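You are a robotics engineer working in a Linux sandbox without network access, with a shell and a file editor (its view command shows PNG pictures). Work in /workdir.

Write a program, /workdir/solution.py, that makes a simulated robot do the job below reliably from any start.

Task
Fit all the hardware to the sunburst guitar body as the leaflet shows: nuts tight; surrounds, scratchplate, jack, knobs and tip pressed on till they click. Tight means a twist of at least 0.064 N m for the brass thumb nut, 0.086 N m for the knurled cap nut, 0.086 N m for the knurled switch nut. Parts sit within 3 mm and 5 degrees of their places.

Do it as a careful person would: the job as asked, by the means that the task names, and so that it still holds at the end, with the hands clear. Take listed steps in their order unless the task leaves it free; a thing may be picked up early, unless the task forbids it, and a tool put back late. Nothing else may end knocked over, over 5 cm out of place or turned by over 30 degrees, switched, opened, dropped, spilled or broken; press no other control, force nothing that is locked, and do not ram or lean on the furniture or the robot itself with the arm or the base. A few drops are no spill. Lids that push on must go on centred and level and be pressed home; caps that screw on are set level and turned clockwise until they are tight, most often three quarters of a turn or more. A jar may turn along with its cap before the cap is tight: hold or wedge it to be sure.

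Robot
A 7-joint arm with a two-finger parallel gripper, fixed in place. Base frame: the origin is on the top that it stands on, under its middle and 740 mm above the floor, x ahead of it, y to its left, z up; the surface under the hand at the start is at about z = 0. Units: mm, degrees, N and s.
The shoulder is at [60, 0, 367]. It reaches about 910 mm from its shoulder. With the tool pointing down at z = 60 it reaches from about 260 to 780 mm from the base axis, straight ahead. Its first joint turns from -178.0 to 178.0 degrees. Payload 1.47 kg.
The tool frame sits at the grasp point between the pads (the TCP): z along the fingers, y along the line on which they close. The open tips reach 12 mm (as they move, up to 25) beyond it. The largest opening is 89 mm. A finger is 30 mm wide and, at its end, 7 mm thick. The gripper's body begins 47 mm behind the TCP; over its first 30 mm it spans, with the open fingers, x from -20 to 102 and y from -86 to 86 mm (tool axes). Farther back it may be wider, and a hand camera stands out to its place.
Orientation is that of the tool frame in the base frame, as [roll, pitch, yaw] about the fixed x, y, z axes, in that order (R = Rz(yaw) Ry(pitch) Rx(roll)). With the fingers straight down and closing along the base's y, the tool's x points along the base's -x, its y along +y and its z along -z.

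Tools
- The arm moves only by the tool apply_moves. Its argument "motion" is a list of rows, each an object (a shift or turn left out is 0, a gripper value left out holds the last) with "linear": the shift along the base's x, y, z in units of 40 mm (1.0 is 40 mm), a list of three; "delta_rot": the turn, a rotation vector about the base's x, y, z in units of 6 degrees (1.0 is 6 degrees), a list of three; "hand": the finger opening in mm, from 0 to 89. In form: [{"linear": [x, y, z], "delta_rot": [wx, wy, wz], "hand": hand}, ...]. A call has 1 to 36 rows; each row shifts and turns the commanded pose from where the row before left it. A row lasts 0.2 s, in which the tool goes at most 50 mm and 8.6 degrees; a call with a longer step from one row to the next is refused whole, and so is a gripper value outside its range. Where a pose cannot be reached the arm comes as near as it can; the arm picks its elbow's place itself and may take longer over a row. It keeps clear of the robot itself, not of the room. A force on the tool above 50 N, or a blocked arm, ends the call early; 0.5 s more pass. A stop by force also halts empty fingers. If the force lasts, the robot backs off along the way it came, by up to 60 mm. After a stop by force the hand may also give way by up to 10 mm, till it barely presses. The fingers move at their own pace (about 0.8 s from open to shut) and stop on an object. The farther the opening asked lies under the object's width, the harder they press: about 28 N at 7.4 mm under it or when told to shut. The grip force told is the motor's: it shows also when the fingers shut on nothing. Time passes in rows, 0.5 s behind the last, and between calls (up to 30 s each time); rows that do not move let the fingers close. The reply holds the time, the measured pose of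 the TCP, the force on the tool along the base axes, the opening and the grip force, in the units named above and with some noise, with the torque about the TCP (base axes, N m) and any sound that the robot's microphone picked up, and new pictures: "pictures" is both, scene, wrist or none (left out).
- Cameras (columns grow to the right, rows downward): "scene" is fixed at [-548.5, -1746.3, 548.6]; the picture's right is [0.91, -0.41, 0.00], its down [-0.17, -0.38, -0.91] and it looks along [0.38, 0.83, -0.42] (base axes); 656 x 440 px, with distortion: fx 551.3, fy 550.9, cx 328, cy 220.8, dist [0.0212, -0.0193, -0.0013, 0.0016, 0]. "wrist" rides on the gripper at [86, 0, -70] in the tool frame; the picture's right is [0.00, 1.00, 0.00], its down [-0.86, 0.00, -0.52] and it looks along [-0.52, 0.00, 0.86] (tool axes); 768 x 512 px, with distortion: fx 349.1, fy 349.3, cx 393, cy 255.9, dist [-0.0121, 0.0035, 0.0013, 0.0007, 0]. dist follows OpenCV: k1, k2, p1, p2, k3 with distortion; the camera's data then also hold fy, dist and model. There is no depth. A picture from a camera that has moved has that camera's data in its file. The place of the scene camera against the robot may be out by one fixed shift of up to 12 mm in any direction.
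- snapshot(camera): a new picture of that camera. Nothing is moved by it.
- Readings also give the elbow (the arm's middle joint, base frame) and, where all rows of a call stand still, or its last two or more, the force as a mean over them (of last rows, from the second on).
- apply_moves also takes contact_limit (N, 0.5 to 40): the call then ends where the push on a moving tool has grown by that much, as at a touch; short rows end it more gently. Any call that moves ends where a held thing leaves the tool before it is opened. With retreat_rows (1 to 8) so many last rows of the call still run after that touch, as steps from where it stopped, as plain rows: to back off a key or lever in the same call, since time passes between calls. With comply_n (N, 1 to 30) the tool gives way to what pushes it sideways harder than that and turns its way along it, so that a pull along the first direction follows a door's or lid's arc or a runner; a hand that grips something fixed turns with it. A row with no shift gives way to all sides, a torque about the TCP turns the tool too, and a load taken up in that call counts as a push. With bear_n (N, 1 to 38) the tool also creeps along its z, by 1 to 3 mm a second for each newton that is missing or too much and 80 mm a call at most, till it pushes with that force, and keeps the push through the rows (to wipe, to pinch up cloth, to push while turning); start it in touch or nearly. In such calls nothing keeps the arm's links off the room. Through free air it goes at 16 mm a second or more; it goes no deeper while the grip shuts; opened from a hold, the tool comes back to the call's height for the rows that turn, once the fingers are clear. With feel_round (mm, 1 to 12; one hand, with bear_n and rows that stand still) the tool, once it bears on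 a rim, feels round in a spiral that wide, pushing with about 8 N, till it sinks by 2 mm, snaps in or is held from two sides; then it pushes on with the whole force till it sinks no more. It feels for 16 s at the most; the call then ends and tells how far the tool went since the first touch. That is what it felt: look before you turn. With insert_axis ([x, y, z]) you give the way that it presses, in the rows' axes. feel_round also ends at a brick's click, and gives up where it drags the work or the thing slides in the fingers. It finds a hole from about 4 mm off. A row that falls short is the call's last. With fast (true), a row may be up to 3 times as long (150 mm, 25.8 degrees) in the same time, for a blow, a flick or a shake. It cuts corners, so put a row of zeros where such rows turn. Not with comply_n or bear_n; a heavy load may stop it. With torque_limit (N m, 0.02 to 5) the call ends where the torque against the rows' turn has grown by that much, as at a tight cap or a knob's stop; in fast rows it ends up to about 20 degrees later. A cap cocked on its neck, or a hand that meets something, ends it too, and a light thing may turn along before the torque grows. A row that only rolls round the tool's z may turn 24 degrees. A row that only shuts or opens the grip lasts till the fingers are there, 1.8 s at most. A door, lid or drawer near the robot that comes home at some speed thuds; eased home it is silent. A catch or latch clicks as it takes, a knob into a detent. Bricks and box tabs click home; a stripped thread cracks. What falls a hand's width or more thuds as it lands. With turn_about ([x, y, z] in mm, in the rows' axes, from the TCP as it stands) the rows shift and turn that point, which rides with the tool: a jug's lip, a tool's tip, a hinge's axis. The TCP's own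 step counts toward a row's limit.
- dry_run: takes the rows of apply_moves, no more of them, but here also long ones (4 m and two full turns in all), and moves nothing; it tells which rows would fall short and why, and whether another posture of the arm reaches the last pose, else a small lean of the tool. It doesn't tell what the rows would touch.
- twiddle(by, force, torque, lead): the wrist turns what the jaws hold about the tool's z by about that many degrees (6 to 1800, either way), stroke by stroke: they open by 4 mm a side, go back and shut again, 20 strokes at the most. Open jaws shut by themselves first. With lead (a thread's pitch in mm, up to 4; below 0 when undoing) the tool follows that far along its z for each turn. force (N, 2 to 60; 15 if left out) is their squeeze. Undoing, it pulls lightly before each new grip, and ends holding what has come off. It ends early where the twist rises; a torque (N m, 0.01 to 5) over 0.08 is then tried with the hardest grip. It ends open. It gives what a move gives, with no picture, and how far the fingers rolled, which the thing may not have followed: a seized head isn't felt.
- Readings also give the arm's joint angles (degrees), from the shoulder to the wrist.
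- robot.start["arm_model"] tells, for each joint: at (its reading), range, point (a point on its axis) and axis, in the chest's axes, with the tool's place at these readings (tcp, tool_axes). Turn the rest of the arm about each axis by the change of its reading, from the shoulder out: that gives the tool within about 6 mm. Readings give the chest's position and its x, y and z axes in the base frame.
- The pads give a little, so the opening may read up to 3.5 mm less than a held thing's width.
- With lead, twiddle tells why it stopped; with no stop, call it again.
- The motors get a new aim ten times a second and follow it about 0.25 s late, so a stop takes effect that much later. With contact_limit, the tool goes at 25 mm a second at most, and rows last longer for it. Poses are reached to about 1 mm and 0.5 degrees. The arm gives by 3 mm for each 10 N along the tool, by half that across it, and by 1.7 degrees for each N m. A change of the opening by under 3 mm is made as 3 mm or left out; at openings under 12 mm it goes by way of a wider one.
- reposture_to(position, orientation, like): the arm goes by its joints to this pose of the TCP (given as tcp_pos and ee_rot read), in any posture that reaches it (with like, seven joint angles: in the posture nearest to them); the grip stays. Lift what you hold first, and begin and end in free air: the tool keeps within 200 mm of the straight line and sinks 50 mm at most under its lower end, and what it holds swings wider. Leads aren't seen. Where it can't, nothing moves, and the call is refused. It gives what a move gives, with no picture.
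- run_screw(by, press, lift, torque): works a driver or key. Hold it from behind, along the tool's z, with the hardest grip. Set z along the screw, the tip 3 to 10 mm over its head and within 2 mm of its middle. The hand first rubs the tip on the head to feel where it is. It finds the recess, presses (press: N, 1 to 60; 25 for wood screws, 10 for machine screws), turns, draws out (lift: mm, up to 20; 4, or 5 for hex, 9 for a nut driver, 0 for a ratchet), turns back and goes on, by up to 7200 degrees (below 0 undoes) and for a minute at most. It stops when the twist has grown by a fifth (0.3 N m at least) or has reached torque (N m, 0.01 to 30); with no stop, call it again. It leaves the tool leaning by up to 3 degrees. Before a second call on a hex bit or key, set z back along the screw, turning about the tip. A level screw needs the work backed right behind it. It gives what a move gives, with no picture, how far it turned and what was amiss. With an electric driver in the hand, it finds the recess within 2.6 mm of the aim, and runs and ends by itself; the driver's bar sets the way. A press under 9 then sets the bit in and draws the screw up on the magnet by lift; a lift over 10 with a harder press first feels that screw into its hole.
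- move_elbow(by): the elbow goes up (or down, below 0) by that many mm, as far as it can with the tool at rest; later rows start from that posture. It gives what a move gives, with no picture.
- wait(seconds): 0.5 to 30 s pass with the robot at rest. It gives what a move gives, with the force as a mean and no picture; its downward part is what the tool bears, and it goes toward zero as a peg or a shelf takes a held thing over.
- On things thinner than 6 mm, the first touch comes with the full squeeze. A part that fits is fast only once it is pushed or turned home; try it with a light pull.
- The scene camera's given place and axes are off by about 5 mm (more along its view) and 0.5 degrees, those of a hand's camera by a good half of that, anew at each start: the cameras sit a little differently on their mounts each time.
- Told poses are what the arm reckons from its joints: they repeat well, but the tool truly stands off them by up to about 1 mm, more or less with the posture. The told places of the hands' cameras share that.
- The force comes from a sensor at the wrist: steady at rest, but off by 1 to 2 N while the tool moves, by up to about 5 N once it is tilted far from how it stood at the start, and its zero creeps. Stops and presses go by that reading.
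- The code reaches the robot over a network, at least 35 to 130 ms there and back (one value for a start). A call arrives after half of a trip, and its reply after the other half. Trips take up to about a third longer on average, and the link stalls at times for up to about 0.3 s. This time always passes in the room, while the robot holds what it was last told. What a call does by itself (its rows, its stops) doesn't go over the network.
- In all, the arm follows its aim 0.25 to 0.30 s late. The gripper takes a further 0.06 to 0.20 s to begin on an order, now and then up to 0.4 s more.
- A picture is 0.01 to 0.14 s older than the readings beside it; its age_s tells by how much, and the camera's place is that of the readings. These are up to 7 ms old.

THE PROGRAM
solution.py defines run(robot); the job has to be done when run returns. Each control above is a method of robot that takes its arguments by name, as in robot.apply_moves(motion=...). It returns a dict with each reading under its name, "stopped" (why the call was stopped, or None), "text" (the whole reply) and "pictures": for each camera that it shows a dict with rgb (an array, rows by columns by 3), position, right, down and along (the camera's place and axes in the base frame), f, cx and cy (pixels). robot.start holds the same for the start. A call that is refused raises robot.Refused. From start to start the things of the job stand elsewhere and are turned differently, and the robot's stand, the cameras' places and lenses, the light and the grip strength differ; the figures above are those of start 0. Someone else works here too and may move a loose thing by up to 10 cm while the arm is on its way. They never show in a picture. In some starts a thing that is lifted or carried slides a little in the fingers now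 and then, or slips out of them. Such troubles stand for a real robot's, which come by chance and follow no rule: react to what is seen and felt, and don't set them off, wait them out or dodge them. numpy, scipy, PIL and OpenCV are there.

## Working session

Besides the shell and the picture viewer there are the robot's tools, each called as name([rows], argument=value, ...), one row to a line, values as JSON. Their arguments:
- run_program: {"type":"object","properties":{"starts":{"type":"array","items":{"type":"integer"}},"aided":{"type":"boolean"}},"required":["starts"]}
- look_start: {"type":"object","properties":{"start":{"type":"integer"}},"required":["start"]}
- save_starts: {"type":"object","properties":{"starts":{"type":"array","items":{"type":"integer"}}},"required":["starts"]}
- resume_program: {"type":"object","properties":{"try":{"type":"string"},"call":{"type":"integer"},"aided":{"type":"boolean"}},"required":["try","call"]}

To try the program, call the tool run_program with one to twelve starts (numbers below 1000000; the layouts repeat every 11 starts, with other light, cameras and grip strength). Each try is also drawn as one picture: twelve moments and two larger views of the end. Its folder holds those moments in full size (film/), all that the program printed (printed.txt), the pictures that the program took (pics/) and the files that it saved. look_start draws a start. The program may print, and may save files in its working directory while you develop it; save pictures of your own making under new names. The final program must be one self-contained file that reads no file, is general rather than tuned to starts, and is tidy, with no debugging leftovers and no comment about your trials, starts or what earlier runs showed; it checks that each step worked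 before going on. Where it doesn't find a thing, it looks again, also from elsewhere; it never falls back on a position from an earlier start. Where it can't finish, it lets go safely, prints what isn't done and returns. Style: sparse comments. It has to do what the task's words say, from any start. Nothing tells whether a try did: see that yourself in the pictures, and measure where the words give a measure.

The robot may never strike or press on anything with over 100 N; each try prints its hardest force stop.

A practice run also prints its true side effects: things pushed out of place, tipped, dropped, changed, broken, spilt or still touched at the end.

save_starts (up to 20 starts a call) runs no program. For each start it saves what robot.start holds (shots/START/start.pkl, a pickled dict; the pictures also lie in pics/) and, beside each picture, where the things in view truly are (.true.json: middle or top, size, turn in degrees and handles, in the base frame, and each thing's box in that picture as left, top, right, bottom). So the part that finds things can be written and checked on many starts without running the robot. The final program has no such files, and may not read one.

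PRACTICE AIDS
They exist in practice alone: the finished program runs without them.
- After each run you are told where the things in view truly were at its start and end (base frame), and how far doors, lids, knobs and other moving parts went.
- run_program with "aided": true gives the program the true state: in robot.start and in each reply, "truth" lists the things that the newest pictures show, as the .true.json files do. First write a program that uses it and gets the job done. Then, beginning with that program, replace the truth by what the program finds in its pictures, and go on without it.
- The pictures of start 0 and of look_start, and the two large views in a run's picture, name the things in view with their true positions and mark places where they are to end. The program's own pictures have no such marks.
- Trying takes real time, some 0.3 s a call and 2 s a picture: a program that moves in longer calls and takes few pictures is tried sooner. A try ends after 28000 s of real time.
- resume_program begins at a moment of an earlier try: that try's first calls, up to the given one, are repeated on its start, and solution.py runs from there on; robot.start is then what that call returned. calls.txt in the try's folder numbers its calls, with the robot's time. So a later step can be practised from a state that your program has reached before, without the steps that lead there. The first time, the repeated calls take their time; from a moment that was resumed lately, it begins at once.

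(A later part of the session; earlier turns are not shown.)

```bash
cd /workdir; ls; wc -l src/*.py
```

```text
dev
pics
runs
shots
solution.py
src
start0
   266 src/a_geom.py
   149 src/b_vision.py
   149 src/c_models.py
    70 src/d_find.py
   220 src/d_search.py
   186 src/e_arm.py
   276 src/f_bench.py
   160 src/g_scout.py
   218 src/h_grips.py
   128 src/i_hand.py
   291 src/j_job.py
  2113 total
```

```bash
cd /workdir; cat src/a_geom.py src/b_vision.py src/c_models.py
```

```text
"""Fits the hardware to the sunburst guitar body, in the leaflet's order."""
import contextlib
import functools
import heapq
import itertools
import math
import re

import cv2
import numpy as np
from scipy import ndimage
from scipy.optimize import least_squares
from scipy.spatial import cKDTree
from scipy.spatial.transform import Rotation

X, Y, Z = np.eye(3)


class GiveUp(Exception):
    """The job can't be finished."""


class Setback(Exception):
    """One attempt at a step has failed."""


class OutOfReach(Setback):
    """The robot is in its own way at a part's place."""


# ---------------------------------------------------------------- geometry

def vec(*values):
    return np.array(values, float)


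def unit(v):
    return v / np.maximum(np.linalg.norm(v, axis=-1, keepdims=True), 1e-9)


def norm(v):
    return float(np.linalg.norm(v))


def turn(axis, degrees):
    return cv2.Rodrigues(unit(np.asarray(axis, float)) * math.radians(degrees))[0]


def rotvec(R):
    return Rotation.from_matrix(R).as_rotvec(degrees=True)


def from_rotvec(degrees):
    return cv2.Rodrigues(np.radians(np.asarray(degrees, float)))[0]


def wrap(degrees, period=360):
    return (degrees + period / 2) % period - period / 2


def heading(v):
    return math.degrees(math.atan2(v[1], v[0]))


def angle(a, b):
    return math.degrees(math.atan2(norm(np.cross(a, b)), np.dot(a, b)))


def swing(a, b):
    """The least rotation that takes direction a to direction b."""
    axis = np.cross(a, b)
    if norm(axis) < 1e-9:
        axis = np.cross(a, X if abs(a[0]) < 0.9 else Y)
    return turn(axis, angle(a, b))


class Pose:
    def __init__(self, p=(0, 0, 0), R=np.eye(3)):
        self.p, self.R = np.array(p, float), np.array(R, float)

    def __matmul__(self, other):
        return Pose(self(other.p), self.R @ other.R)

    def __call__(self, points):
        return np.asarray(points, float) @ self.R.T + self.p

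    def inv(self):
        return Pose(-self.p @ self.R, self.R.T)

    def local(self, points):
        return (np.asarray(points, float) - self.p) @ self.R

    def shifted(self, d):
        return Pose(self.p + d, self.R)

    def nudged(self, step):
        return Pose(self.p + step[:3], from_rotvec(step[3:]) @ self.R)

    @property
    def axis(self):
        return self.R[:, 2]

    @property
    def yaw(self):
        return heading(self.R[:, 0])

    @property
    def tilt(self):
        return angle(self.axis, Z)


def flat(x, y, z, yaw=0.):
    return Pose((x, y, z), turn(Z, yaw))


# ---------------------------------------------------------------- solid models

def circle(r, x=0., y=0.):
    a = np.linspace(0, 2 * math.pi, 48, endpoint=False)
    return np.c_[x + r * np.cos(a), y + r * np.sin(a)]


def box(dx, dy, x=0., y=0., r=0.):
    corners = np.array([[1, 1], [-1, 1], [-1, -1], [1, -1]]) * [dx / 2 - r, dy / 2 - r] + [x, y]
    if not r:
        return corners
    a = np.radians(np.arange(4)[:, None] * 90 + np.linspace(0, 90, 7))
    return (corners[:, None] + r * np.stack([np.cos(a), np.sin(a)], -1)).reshape(-1, 2)


def resample(outline, spacing):
    """Evenly spread points and tangents along a closed outline."""
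    side = np.roll(outline, -1, 0) - outline
    length = np.linalg.norm(side, axis=1)
    ends = np.cumsum(length)
    count = max(8, round(ends[-1] / spacing))
    s = (np.arange(count) + 0.5) * ends[-1] / count
    i = np.searchsorted(ends, s)
    return outline[i] + side[i] * (1 - (ends[i] - s) / length[i])[:, None], unit(side[i])


def within(points, outline):
    contour = outline.astype(np.float32)
    return np.array([cv2.pointPolygonTest(contour, (p[0], p[1]), False) > 0 for p in points], bool)


def inside(outline, spacing):
    """A grid of points within an outline."""
    low, high = outline.min(0), outline.max(0)
    grid = np.stack(np.meshgrid(*[np.arange(a + spacing / 2, b, spacing) for a, b in zip(low, high)]), -1).reshape(-1, 2)
    return grid[within(grid, outline)]


def level(points, z):
    return np.c_[points, np.full(len(points), float(z))]


def prism(z0, z1, outline, spacing):
    """Points on the top and the walls of a prism."""
    rim = resample(outline, spacing)[0]
    walls = [level(rim, z) for z in np.linspace(z0, z1, 2 + int((z1 - z0) / spacing / 2))]
    return np.vstack(walls + [level(inside(outline, spacing), z1)])


class Shape:
    """Stacked prisms (z0, z1, outline) less hollows, with lines drawn on it (z, outline) and a cone (z0, z1, r0, r1)."""
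    CELL = 0.5
    MARCH = vec(1.2, 2, 3, 4, 5.5, 7, 9, 12, 15, 19, 24, 30)

    def __init__(self, solids, hollows=(), lines=(), cone=None, spacing=2.):
        self.spacing, solids = spacing, list(solids)
        rims = [(z, outline) for z0, z1, outline in solids + list(hollows) for z in (z0, z1)] + list(lines)
        self.walls = []
        for z0, z1, outline in solids + list(hollows):
            side = unit(np.roll(outline, -1, 0) - outline)
            count = round((z1 - z0) / spacing)
            self.walls.append(([level(outline, z0 + (k + 0.5) * (z1 - z0) / count) for k in range(count)],
                               level(side[:, ::-1] * [1, -1], 0), (side * np.roll(side, 1, 0)).sum(1) < 0.7, level(0 * side, 1)))
        if cone:
            z0, z1, r0, r1 = cone
            rims.append((z1, circle(r1)))
            steps = np.linspace((z0, r0), (z1, r1), 1 + round(2 * (z1 - z0)))
            solids += [(a[0], b[0], circle((a[1] + b[1]) / 2)) for a, b in zip(steps, steps[1:])]
            self.walls.append(([level(circle(r), z) for z, r in steps[1::2]], level(circle(z1 - z0), r0 - r1),
                               np.zeros(48, bool), unit(level(circle(r1 - r0), z1 - z0))))
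        traced = [(z, *resample(outline, spacing)) for z, outline in rims]
        self.points = np.vstack([level(points, z) for z, points, _ in traced])
        self.tangents = np.vstack([level(tangents, 0) for _, _, tangents in traced])
        self.low, self.high = self.points.min(0), self.points.max(0)
        self.centre = (self.low + self.high) / 2
        self.radius = float(np.linalg.norm(self.points - self.centre, axis=1).max())
        self.origin = self.low - 2 * self.CELL
        size = np.ceil((self.high - self.origin) / self.CELL).astype(int) + 3
        self.cells = np.zeros(size[::-1], bool)
        heights = self.origin[2] + np.arange(size[2]) * self.CELL
        for value, group in ((True, solids), (False, hollows)):
            for z0, z1, outline in group:
                mask = np.zeros(size[[1, 0]], np.uint8)
                cv2.fillPoly(mask, [np.round((outline - self.origin[:2]) / self.CELL * 16).astype(np.int32)], 1, shift=4)
                layers = (heights > z0 - 0.26) & (heights < z1 + 0.26)
                self.cells[layers] = np.where(mask > 0, value, self.cells[layers])
        self.core = ndimage.binary_erosion(self.cells, np.ones((3, 3, 3)))
        self.skin = np.vstack([prism(z0, z1, outline, 2.) for z0, z1, outline in solids if z1 - z0 > 1] + [self.points])
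        self.bulk, self.flesh = self.some(self.core), self.some(self.cells & ~self.core)

    def some(self, cells):
        chosen = np.random.default_rng(0).permutation(np.flatnonzero(cells))[:300]
        return np.transpose(np.unravel_index(chosen, cells.shape))[:, ::-1] * self.CELL + self.origin

    def index(self, points):
        i = np.clip(np.round((points - self.origin) / self.CELL).astype(int), 0, np.array(self.core.shape[::-1]) - 1)
        return i[..., 2], i[..., 1], i[..., 0]

    def holds(self, points):
        return self.core[self.index(points)]

    def covers(self, points):
        return self.cells[self.index(points)]

    def edges(self, eye):
        """Points and tangents of the edges seen from eye, all in the shape's own frame."""
        points, tangents = [self.points], [self.tangents]
        for rings, normals, sharp, slopes in self.walls:
            for ring in rings:
                front = ((eye - ring) * normals).sum(1) > 0
                turning = sharp | (front != np.roll(front, 1))
                points.append(ring[turning])
                tangents.append(slopes[turning])
        points, tangents = np.vstack(points), np.vstack(tangents)
        way = unit(eye - points)
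        seen = ~self.holds(points[:, None] + way[:, None] * self.MARCH[:, None]).any(1)
        seen &= np.abs((way * tangents).sum(1)) < 0.97
        return points[seen], tangents[seen]


class Rolled:
    """A shape turned over onto another face, with the origin amid that face."""
    MARCH = Shape.MARCH

    def __init__(self, shape, R):
        self.shape, self.spacing, self.radius = shape, shape.spacing, shape.radius
        self.pose = Pose(-R @ shape.centre * [1, 1, 0] - Z * (shape.points @ R[2]).min(), R)
        self.points, self.skin, self.bulk, self.flesh = map(self.pose, (shape.points, shape.skin, shape.bulk, shape.flesh))
        self.low, self.high, self.centre = self.points.min(0), self.points.max(0), self.pose(shape.centre)

    def holds(self, points):
        return self.shape.holds(self.pose.local(points))

    def covers(self, points):
        return self.shape.covers(self.pose.local(points))

    def edges(self, eye):
        points, tangents = self.shape.edges(self.pose.local(eye))
        return self.pose(points), tangents @ self.pose.R.T


class Group:
    """Shapes with their poses, to be fitted as one; what lies below their common floor is hidden."""

    def __init__(self, members):
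        self.members = members

    def edges(self, eye):
        found = [(pose, *shape.edges(pose.local(eye))) for shape, pose in self.members]
        points, ways = np.vstack([pose(points) for pose, points, _ in found]), np.vstack([ways @ pose.R.T for pose, _, ways in found])
        return points[points[:, 2] > -0.1], ways[points[:, 2] > -0.1]


# ---------------------------------------------------------------- pictures

SHOULDER = vec(60, 0, 367)
MAST = vec(-102, 168)
STAND_BLOCKS = [prism(70, 102, box(275, 345, 2.5, 42.5), 5), prism(0, 70, circle(120), 8),
                prism(102, 460, circle(72, 60, 0), 15), prism(102, 600, circle(32, *MAST), 15)]


def reach(width):
    """How far the fingertips stand beyond the TCP at this opening."""
    return math.sqrt(55 ** 2 - (width / 2 - 8.9) ** 2) - 30


def finger_blocks(width):
    """Corner points of the pad, knuckle and link of either finger, in the tool frame."""
    tip, y = reach(width), width / 2
    pad = list(itertools.product((-15.5, 15.5), (y - 0.3, y + 7.3), (tip + 0.3, tip - 50)))
    knuckle = list(itertools.product((-15.5, 15.5), (y, y + 13), (tip - 18, tip - 60)))
    link = list(itertools.product((-19, 19), (y + 3, y + 21), (tip - 42, tip - 60)))
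    link += list(itertools.product((-19, 19), (15, y + 48), (-62, -70)))
    return [vec(*block) * [1, side, 1] for block in (pad, knuckle, link) for side in (1, -1)]


class View:
    """One picture of the wrist camera. The mount is its correction: three shifts and three turns."""
    NOMINAL = Pose((86, 0, -70), vec((0, -0.8557, -0.5175), (1, 0, 0), (0, -0.5175, 0.8557)))

    def __init__(self, picture, width, mount):
        self.rgb, self.width = picture['rgb'], width
        self.size = vec(*self.rgb.shape[1::-1])
        self.focal = vec(picture['f'], picture.get('fy', picture['f']))
        self.middle = vec(picture['cx'], picture['cy'])
        self.lens = np.array(picture.get('dist', np.zeros(5)), float)
        u, _, v = np.linalg.svd(vec(picture['right'], picture['down'], picture['along']).T)
        self.told = Pose(picture['position'], u @ v)
        self.tool = self.told @ self.NOMINAL.inv()
        self.image = cv2.GaussianBlur(np.sqrt(self.rgb.astype(np.float32) + 8) * 2048, (0, 0), 0.8).astype(np.uint16)
        self.grey = float(np.median(self.rgb[::4, ::4, 1])) + 5
        self.calibrate(mount)

    def calibrate(self, mount, mask=True):
        self.pose = self.told @ Pose(mount[:3], from_rotvec(mount[3:]))
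        if mask:
            hidden = np.zeros(self.rgb.shape[:2], np.uint8)
            for block in [self.tool(block) for block in finger_blocks(self.width)] + STAND_BLOCKS:
                block = block[self.pose.local(block)[:, 2] > 20]
                if len(block) > 2:
                    cv2.fillConvexPoly(hidden, cv2.convexHull(self.project(block).astype(np.int32)), 1)
            hidden[-14:] = hidden[:2] = hidden[:, :2] = hidden[:, -2:] = 1
            self.margin = np.clip(np.ceil(cv2.distanceTransform(1 - hidden, cv2.DIST_L2, 3) - 0.1), 0, 255).astype(np.uint8)

    def project(self, points):
        q = self.pose.local(points)
        depth = np.maximum(q[..., 2], 1.)
        x, y = q[..., 0] / depth, q[..., 1] / depth
        k1, k2, p1, p2, k3 = self.lens
        r2 = np.minimum(x * x + y * y, 4)
        gain = 1 + r2 * (k1 + r2 * (k2 + r2 * k3))
        return np.stack([x * gain + 2 * p1 * x * y + p2 * (r2 + 2 * x * x),
                         y * gain + p1 * (r2 + 2 * y * y) + 2 * p2 * x * y], -1) * self.focal + self.middle

    def clearance(self, pixels):
        """Distance in pixels from the fingers and from the picture's border."""
        i = np.clip(pixels + 0.5, 0, self.size - 1).astype(int)
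        return self.margin[i[..., 1], i[..., 0]]

    def scale(self, point):
        """Pixels per millimetre at that point."""
        return self.focal[0] / max(self.pose.local(point)[2], 1.)

    def sample(self, pixels, image=None):
        if image is None:
            return self.sample(pixels, self.image) * np.float32(1 / 128)
        return cv2.remap(image, pixels.astype(np.float32), None, cv2.INTER_LINEAR, borderMode=cv2.BORDER_REPLICATE)

    def outline(self, shape, pose, others=()):
        """The shape's visible edge points in space and in the picture, with their normals there."""
        points, tangents = shape.edges(pose.local(self.pose.p))
        points, tangents = pose(points), tangents @ pose.R.T
        pixels = self.project(points)
        seen = self.clearance(pixels) > 2
        way = unit(self.pose.p - points)
        for other, at in others:
            offset = at(other.centre) - points
            along = (offset * way).sum(1)
            near = seen & (np.linalg.norm(offset - along[:, None] * way, axis=1) < other.radius)
            if near.any():
                steps = np.maximum(along[near, None] + np.linspace(-1, 1, 40) * other.radius, 1.)
                seen[near] = ~other.holds(at.local(points[near, None] + way[near, None] * steps[..., None])).any(1)
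        points, tangents, pixels = points[seen], tangents[seen], pixels[seen]
        run = (self.project(points + 0.1 * tangents) - pixels) * 10
        weights = np.minimum(np.linalg.norm(run, axis=1) / self.scale(pose.p), 1)
        return points, pixels, unit(run)[:, ::-1] * [1, -1], weights

    def match(self, pixels, normals, span):
        """For each point, the offset along its normal to the likeliest edge, and that edge's worth (0 to 1)."""
        steps = np.arange(-math.ceil(span) - 2, math.ceil(span) + 2.1, 0.5)
        line = pixels[:, None] + normals[:, None] * steps[:, None]
        side = normals[:, None, ::-1] * [1, -1]
        left, mid, right = self.sample(line - side), self.sample(line), self.sample(line + side)
        profile = (left + mid + right) / 3
        across = np.linalg.norm(profile[:, 3:] - profile[:, :-3], axis=2) / 1.5
        along = np.linalg.norm(right - left, axis=2) / 2
        along = (along[:, 1:-2] + along[:, 2:-1]) / 2
        steps = steps[1:-2] + 0.25
        before, here, after = across[:, :-2], across[:, 1:-1], across[:, 2:]
        worth = here ** 2 / (here ** 2 + 3 * along[:, 1:-1] ** 2 + 4 ** 2)
        worth *= (here >= before) & (here > after) & (self.clearance(line[:, 2:-3]) > 1)
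        offsets = steps[1:-1] + 0.25 * (after - before) / np.maximum(2 * here - before - after, 1e-3)
        offsets = np.where(worth > 0, offsets, 0)
        best = np.argmax(worth * (1 + here / 40) ** 0.5 * np.exp(-0.5 * (offsets / (0.6 * span)) ** 2), 1)
        rows = np.arange(len(best))
        return offsets[rows, best], worth[rows, best]


PLANAR = np.eye(6)[[0, 1, 5]]


def fit(shape, pose, views, spans=(6, 4, 3, 2, 2), free=np.eye(6), others=(), stiffness=(0.05,) * 6):
    """Moves a shape till its edges lie on those in the pictures; returns the pose and the share of edges found."""
    start, score = pose, 0.
    for span in spans:
        rows, errors, weights, total = [], [], [], 1e-6
        for view in views:
            points, pixels, normals, weight = view.outline(shape, pose, others)
            if len(points) < 4:
                continue
            offsets, worth = view.match(pixels, normals, span)
            q = view.pose.local(points)
            slope = np.c_[normals, -(normals * q[:, :2]).sum(1) / q[:, 2]] * view.focal[0] / q[:, 2:]
            slope = slope @ view.pose.R.T
            rows.append(np.c_[slope, np.radians(np.cross(points - pose.p, slope))])
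            errors.append(offsets)
            weights.append(weight * worth)
            total += weight.sum()
        if not rows:
            return pose, 0.
        rows, errors, weights = np.vstack(rows) @ free.T, np.concatenate(errors), np.concatenate(weights)
        gone = free @ np.r_[pose.p - start.p, rotvec(pose.R @ start.R.T)]
        spring = np.abs(free) @ np.asarray(stiffness, float)
        step = np.zeros(len(free))
        for _ in range(4):
            w = weights / (1 + ((errors - rows @ step) / (0.3 * span)) ** 2)
            step = np.linalg.solve(rows.T @ (rows * w[:, None]) + np.diag(spring + 0.3), rows.T @ (w * errors) - spring * gone)
        score = float((weights * np.exp(-0.5 * ((errors - rows @ step) / 0.8) ** 2)).sum() / total)
        pose = pose.nudged(step @ free)
    return pose, score


# ---------------------------------------------------------------- the guitar body
# Its frame: the origin lies on the top face amid the bridge pickup's cavity, x points to the neck.

TOP = 45.
BODY = vec((-191, 0), (-178, 70), (-157, 107), (-130, 130), (-97, 144), (-56, 145), (-23, 134), (11, 114), (38, 100),
           (61, 96), (95, 104), (128, 113), (155, 115), (186, 110), (204, 99), (208, 83), (202, 70), (179, 50),
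           (173, 36), (179, 26), (179, -27), (159, -31), (145, -44), (155, -56), (176, -68), (179, -78), (169, -95),
           (145, -107), (125, -109), (91, -102), (54, -94), (28, -100), (-6, -120), (-43, -139), (-80, -145),
           (-117, -137), (-151, -115), (-174, -81), (-188, -41))[::-1]
PICKUPS, BATTERY, JACK, SWITCH = ((0, 0), (90, 0)), (78, -69), (-158, -52), (148, 78)
POSTS, STUDS = ((-44, 37), (-44, -37)), ((-90, 41), (-90, -41))
VOLUMES, TONES = ((-88, -80), (-38, -88)), ((-122, -112), (-68, -122))
PLATE_HOLES = ((34, -60), (128, -58), (118, -90))
CAVITIES = [box(39.1, 71.1, *xy) for xy in PICKUPS] + [box(50.1, 28.3, *BATTERY)]
HOLES = [circle(6.45, *JACK)] + [circle(2.35, *xy) for xy in PLATE_HOLES]
OPENINGS = Shape([], lines=[(0, outline) for outline in CAVITIES + HOLES])
POST = Shape([(0, 3, circle(5.5)), (3, 22, circle(2))], cone=(22, 24, 2, 1.2), spacing=1)
STUD = Shape([(0, 3, circle(7)), (3, 21, circle(4))], cone=(21, 24, 4, 2.8), spacing=1)
SHAFT = Shape([(3, 13.5, circle(3))], cone=(13.5, 15.4, 3, 2), spacing=1)
TOGGLE = Shape([(0, 9, circle(6)), (9, 11, circle(5)), (11, 24, circle(1.7))], spacing=1)
FIXTURES = [(shape, flat(*xy, 0)) for shape, places in ((POST, POSTS), (STUD, STUDS), (SHAFT, VOLUMES + TONES), (TOGGLE, [SWITCH]))
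            for xy in places]
FIXTURES += [(Shape([], lines=[(0, outline - outline.mean(0))]), flat(*outline.mean(0), 0)) for outline in CAVITIES + HOLES]


# ---------------------------------------------------------------- the hardware
# Each part's frame has its origin amid the underside and z up, as the part sits on the guitar.

def dots(z, r, places):
    return [(z, circle(r, *xy)) for xy in places]


POLES = list(itertools.product((-9.5, 9.5), np.arange(-2.5, 3) * 10.1))
PLATE_CENTRE = vec(80, -74)
PLATE_PEGS = vec(*PLATE_HOLES) - PLATE_CENTRE
PLATE_OUTLINE = vec((-55.6, 23.4), (-54.2, 4.5), (-52.3, 1.4), (-30, -13.7), (25, -23), (46.5, -24.8), (49.7, -23.5),
                    (51.8, -20.4), (58, 3.7), (56.4, 22.7), (54, 25), (-54, 25))
THUMB_NUT = Shape([(0, 5.8, circle(9.7))], [(0, 5.8, circle(2.4))], spacing=1.2)
CAP_NUT = Shape([(0, 9.8, circle(8.9))], [(0, 9, circle(4.4))], cone=(9.8, 11.8, 8.9, 7.6), spacing=1.2)
SWITCH_NUT = Shape([(0, 7.6, circle(9.6))], [(0, 7.6, circle(6.4))], spacing=1.2)
WASHER = Shape([(0, 2.4, circle(15.8))], [(0, 2.4, circle(6.6))], spacing=1.5)
KNOB = Shape([(0, 14.2, circle(12.3))], [(0, 11, circle(3.4))], dots(15, 7, [(0, 0)]), spacing=1.5)
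TIP = Shape([(0, 14, circle(5.8))], [(0, 11, circle(2))], cone=(14, 17, 5.8, 3.6), spacing=1)
JACK_CUP = Shape([(0, 14.5, circle(6)), (14.5, 16.7, circle(12.7)), (16.7, 20, circle(6.2)), (20, 22, circle(4.5))],
                 [(10, 22, circle(2.9))], spacing=1.2)
BRIDGE = Shape([(0, 10.5, box(12.6, 89.6, r=5))], [(0, 10.5, circle(2.1, 0, y)) for y in (-37, 37)], [(10.5, box(8, 63))])
TAILPIECE = Shape([(0, 13, box(18, 102, r=7))], [(0, 13, circle(4.3, 0, y)) for y in (-41, 41)])
NICKEL_PICKUP = Shape([(0, 24.6, box(37.2, 69.2))], lines=dots(25.4, 2.6, POLES))
BLACK_PICKUP = Shape([(0, 1.5, box(38, 70))] + [(1.5, 25.3, box(18.6, 70, x, r=9.2)) for x in (-9.5, 9.5)],
                     lines=dots(25.8, 2.6, POLES))
SURROUND = Shape([(0, 8, box(46, 90, r=3))], [(0, 8, box(39, 71))], dots(8, 2, [(0, -40.5), (0, 40.5)]))
BATTERY_BLOCK = Shape([(0, 17, box(45, 26, -1.5))], lines=[(17, box(12.5, 26, 14.75))])
SCRATCHPLATE = Shape([(0, 10, circle(2, *xy)) for xy in PLATE_PEGS] + [(10, 12.5, PLATE_OUTLINE)], lines=dots(12.7, 2.5, PLATE_PEGS))

PEGS = zip(itertools.product((-52, 0, 52), (78, 26, -26, -78)), (5, 8.6, 6.5, 6, 0, 6, 6, 5, 6, 8.6, 6.5, 5),
           (1.4, 5.5, 3.5, 2.6, 0, 2.6, 2.6, 1.6, 2.6, 5.5, 3.5, 1.6))
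TRAY = Shape([(0, 10, box(153, 204.5)), (10, 24, circle(9.5, 0, 78))]
             + [solid for xy, collar, pin in PEGS if pin for solid in ((10, 17, circle(collar, *xy)), (17, 21, circle(pin, *xy)))],
             [(10, 24, circle(7, 0, 78))])


class Band:
    """Where the pads can hold a part: an upright line from z0 to z1, amid faces that lie across the heading."""

    def __init__(self, width, z0, z1, across=None, at=(0, 0), slide=0):
        self.width, self.line = width, level(np.tile(at, (20, 1)), 0) + Z * np.linspace(z0, z1, 20)[:, None]
        self.sides = range(0, 360, 15) if across is None else (across - 90, across + 90)
        self.slide = slide


class Kind:
    """A sort of part. It looks the same after a turn by period (0: round), and may lie at these tilts.

    In a plain grip the fingertips reach down to a height between the two given as tips; pinch is the tool's lean
    and the part's offset on the pads. The tints bound the shares of the colour cues. A long part may fall over by these rolls.
    """

    def __init__(self, name, shape, count, band, tips, tints, period=0, tilts=(0,), rolls=(), pinch=(0, 0)):
        self.name, self.shape, self.count, self.band, self.tips, self.pinch = name, shape, count, band, tips, pinch
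        self.tints, self.period, self.tilts, self.upright, self.righting = tints, period, tilts, self, None
        foot = shape.points[shape.points[:, 2] < 0.6]
        self.topple = math.degrees(math.atan2(np.abs(foot[:, :2]).max(0).min(), shape.bulk[:, 2].mean()))
        self.toppled = [self.rolled(roll) for roll in rolls]

    def rolled(self, roll):
        """The kind as it lies after so much of a roll about its length, which a turn about y undoes."""
        shape = Rolled(self.shape, turn(Y, -roll) @ turn(Z, self.band.sides[0] + 90))
        width, length, height = shape.high - shape.low
        if length < 80:
            band, righting = Band(length, 1, height - 1, 90), BY_THE_ENDS
        elif roll == 180:
            band, righting = Band(width, 1, height - 1, 0, slide=6), END_OVER_END
        else:
            band, righting = Band(width, height - 5.5, height - 0.5, 0, slide=length / 5), SIDEWAYS
        kind = Kind(self.name, shape, 0, band, self.tips, self.tints, 360)
        kind.upright, kind.righting = self, righting
        return kind


BY_THE_ENDS, END_OVER_END, SIDEWAYS = 1, 2, 3
PALE = dict(warm=(0, 0.2), dark=(0, 0.3), blue=(0, 0.2))
BLACK = dict(warm=(0, 0.15), dark=(0.35, 1))
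GOLD = dict(warm=(0.35, 1), red=(0, 0.3))
KINDS = {kind.name: kind for kind in (
    Kind('thumb nut', THUMB_NUT, 2, Band(19.5, 0.3, 5.5), (0, 3), GOLD, tilts=(0, 22)),
    Kind('tailpiece', TAILPIECE, 1, Band(18, 1, 12, 0, slide=24), (2, 8), PALE, 180, rolls=(90, 180)),
    Kind('bridge', BRIDGE, 1, Band(13, 1, 10, 0, slide=24), (1.5, 6), dict(dark=(0, 0.4), blue=(0, 0.2)), 180, rolls=(90, 180)),
    Kind('cap nut', CAP_NUT, 2, Band(17.8, 0.5, 9.5), (2, 6), PALE, tilts=(0, 22, 90, 180)),
    Kind('black pickup', BLACK_PICKUP, 1, Band(38, 2, 25, 0, slide=12), (17.5, 20), BLACK, 180, rolls=(90, 180)),
    Kind('nickel pickup', NICKEL_PICKUP, 1, Band(38, 2, 24, 0, slide=12), (17.5, 20), PALE, 180, rolls=(90, 180)),
    Kind('surround', SURROUND, 2, Band(46, 0.5, 7.5, 0, slide=20), (1.5, 4), PALE, 180, rolls=(180,)),
    Kind('jack', JACK_CUP, 1, Band(25.4, 14.5, 16.7), (10.5, 12.5), PALE, tilts=(0, 22, 70)),
    Kind('battery', BATTERY_BLOCK, 1, Band(26, 1, 16, 90, slide=8), (11, 13), dict(blue=(0.2, 1)), 360, rolls=(90,)),
    Kind('scratchplate', SCRATCHPLATE, 1, Band(40.4, 10, 12.5, 90, (-35, 4.8), 3), (7, 9), PALE, 360),
    Kind('washer', WASHER, 1, Band(31.6, 0.2, 2.8), (-1.1, 1.2), BLACK, tilts=(0, 22), pinch=(12, -12.5)),
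    Kind('switch nut', SWITCH_NUT, 1, Band(19.3, 0.3, 7.4), (1.5, 4.5), PALE, tilts=(0, 22)),
    Kind('gold knob', KNOB, 2, Band(24.6, 0.5, 14), (4, 9), GOLD, tilts=(0, 22, 90, 180)),
    Kind('black knob', KNOB, 2, Band(24.6, 0.5, 14), (4, 9), BLACK, tilts=(0, 22, 90, 180)),
    Kind('tip', TIP, 1, Band(11.6, 0.5, 14), (5, 9), dict(warm=(0.4, 1), red=(0.4, 1)), tilts=(0, 90, 180)))}


class Seat:
    """A part's place on the guitar. It meets its seat at the height entry, and is carried down to the height drop.

    It is then screwed on by a thread (pitch, torque), or pressed home at one of some spots with the fingers so far open.
    """

    def __init__(self, name, xy, z, entry, drop=0., thread=None, spots=(), opening=0, clicks=True):
        self.kind, self.place, self.entry, self.drop = KINDS[name], flat(*xy, z), entry, drop
        self.thread, self.opening, self.clicks = thread, opening, clicks and bool(spots)
        self.spots = [self.place([*spot, self.kind.shape.high[2]]) for spot in spots]
        self.sweep = 75 if thread else 30 if spots and not self.kind.period else 0


MIDDLE = [(0, 0)]
SEATS = ([Seat('thumb nut', xy, 3, 21, 4, thread=(0.7, 0.1)) for xy in POSTS]
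         + [Seat('tailpiece', (-90, 0), 3, 21), Seat('bridge', (-44, 0), 9, 15)]
         + [Seat('cap nut', xy, 16, 8, 6, thread=(1, 0.125)) for xy in STUDS]
         + [Seat('black pickup', PICKUPS[0], -16, 16), Seat('nickel pickup', PICKUPS[1], -16, 16)]
         + [Seat('surround', xy, 0, 10, spots=MIDDLE, opening=75) for xy in PICKUPS]
         + [Seat('jack', JACK, -13.3, 13.3, 4, spots=MIDDLE),
            Seat('battery', BATTERY, -16, 16, 6.5, spots=((0, 0), (8, 0), (-8, 0)), clicks=False),
            Seat('scratchplate', PLATE_CENTRE, -6.5, 6.5, 1, spots=((13, 5), (-22, 9), (38, 5))),
            Seat('washer', SWITCH, 0, 11, 3), Seat('switch nut', SWITCH, 2.4, 8.6, 5, thread=(1, 0.125))]
         + [Seat('gold knob', xy, 3.3, 12, spots=MIDDLE) for xy in VOLUMES]
         + [Seat('black knob', xy, 3.3, 12, spots=MIDDLE) for xy in TONES]
         + [Seat('tip', SWITCH, 14, 10, spots=MIDDLE)])
```

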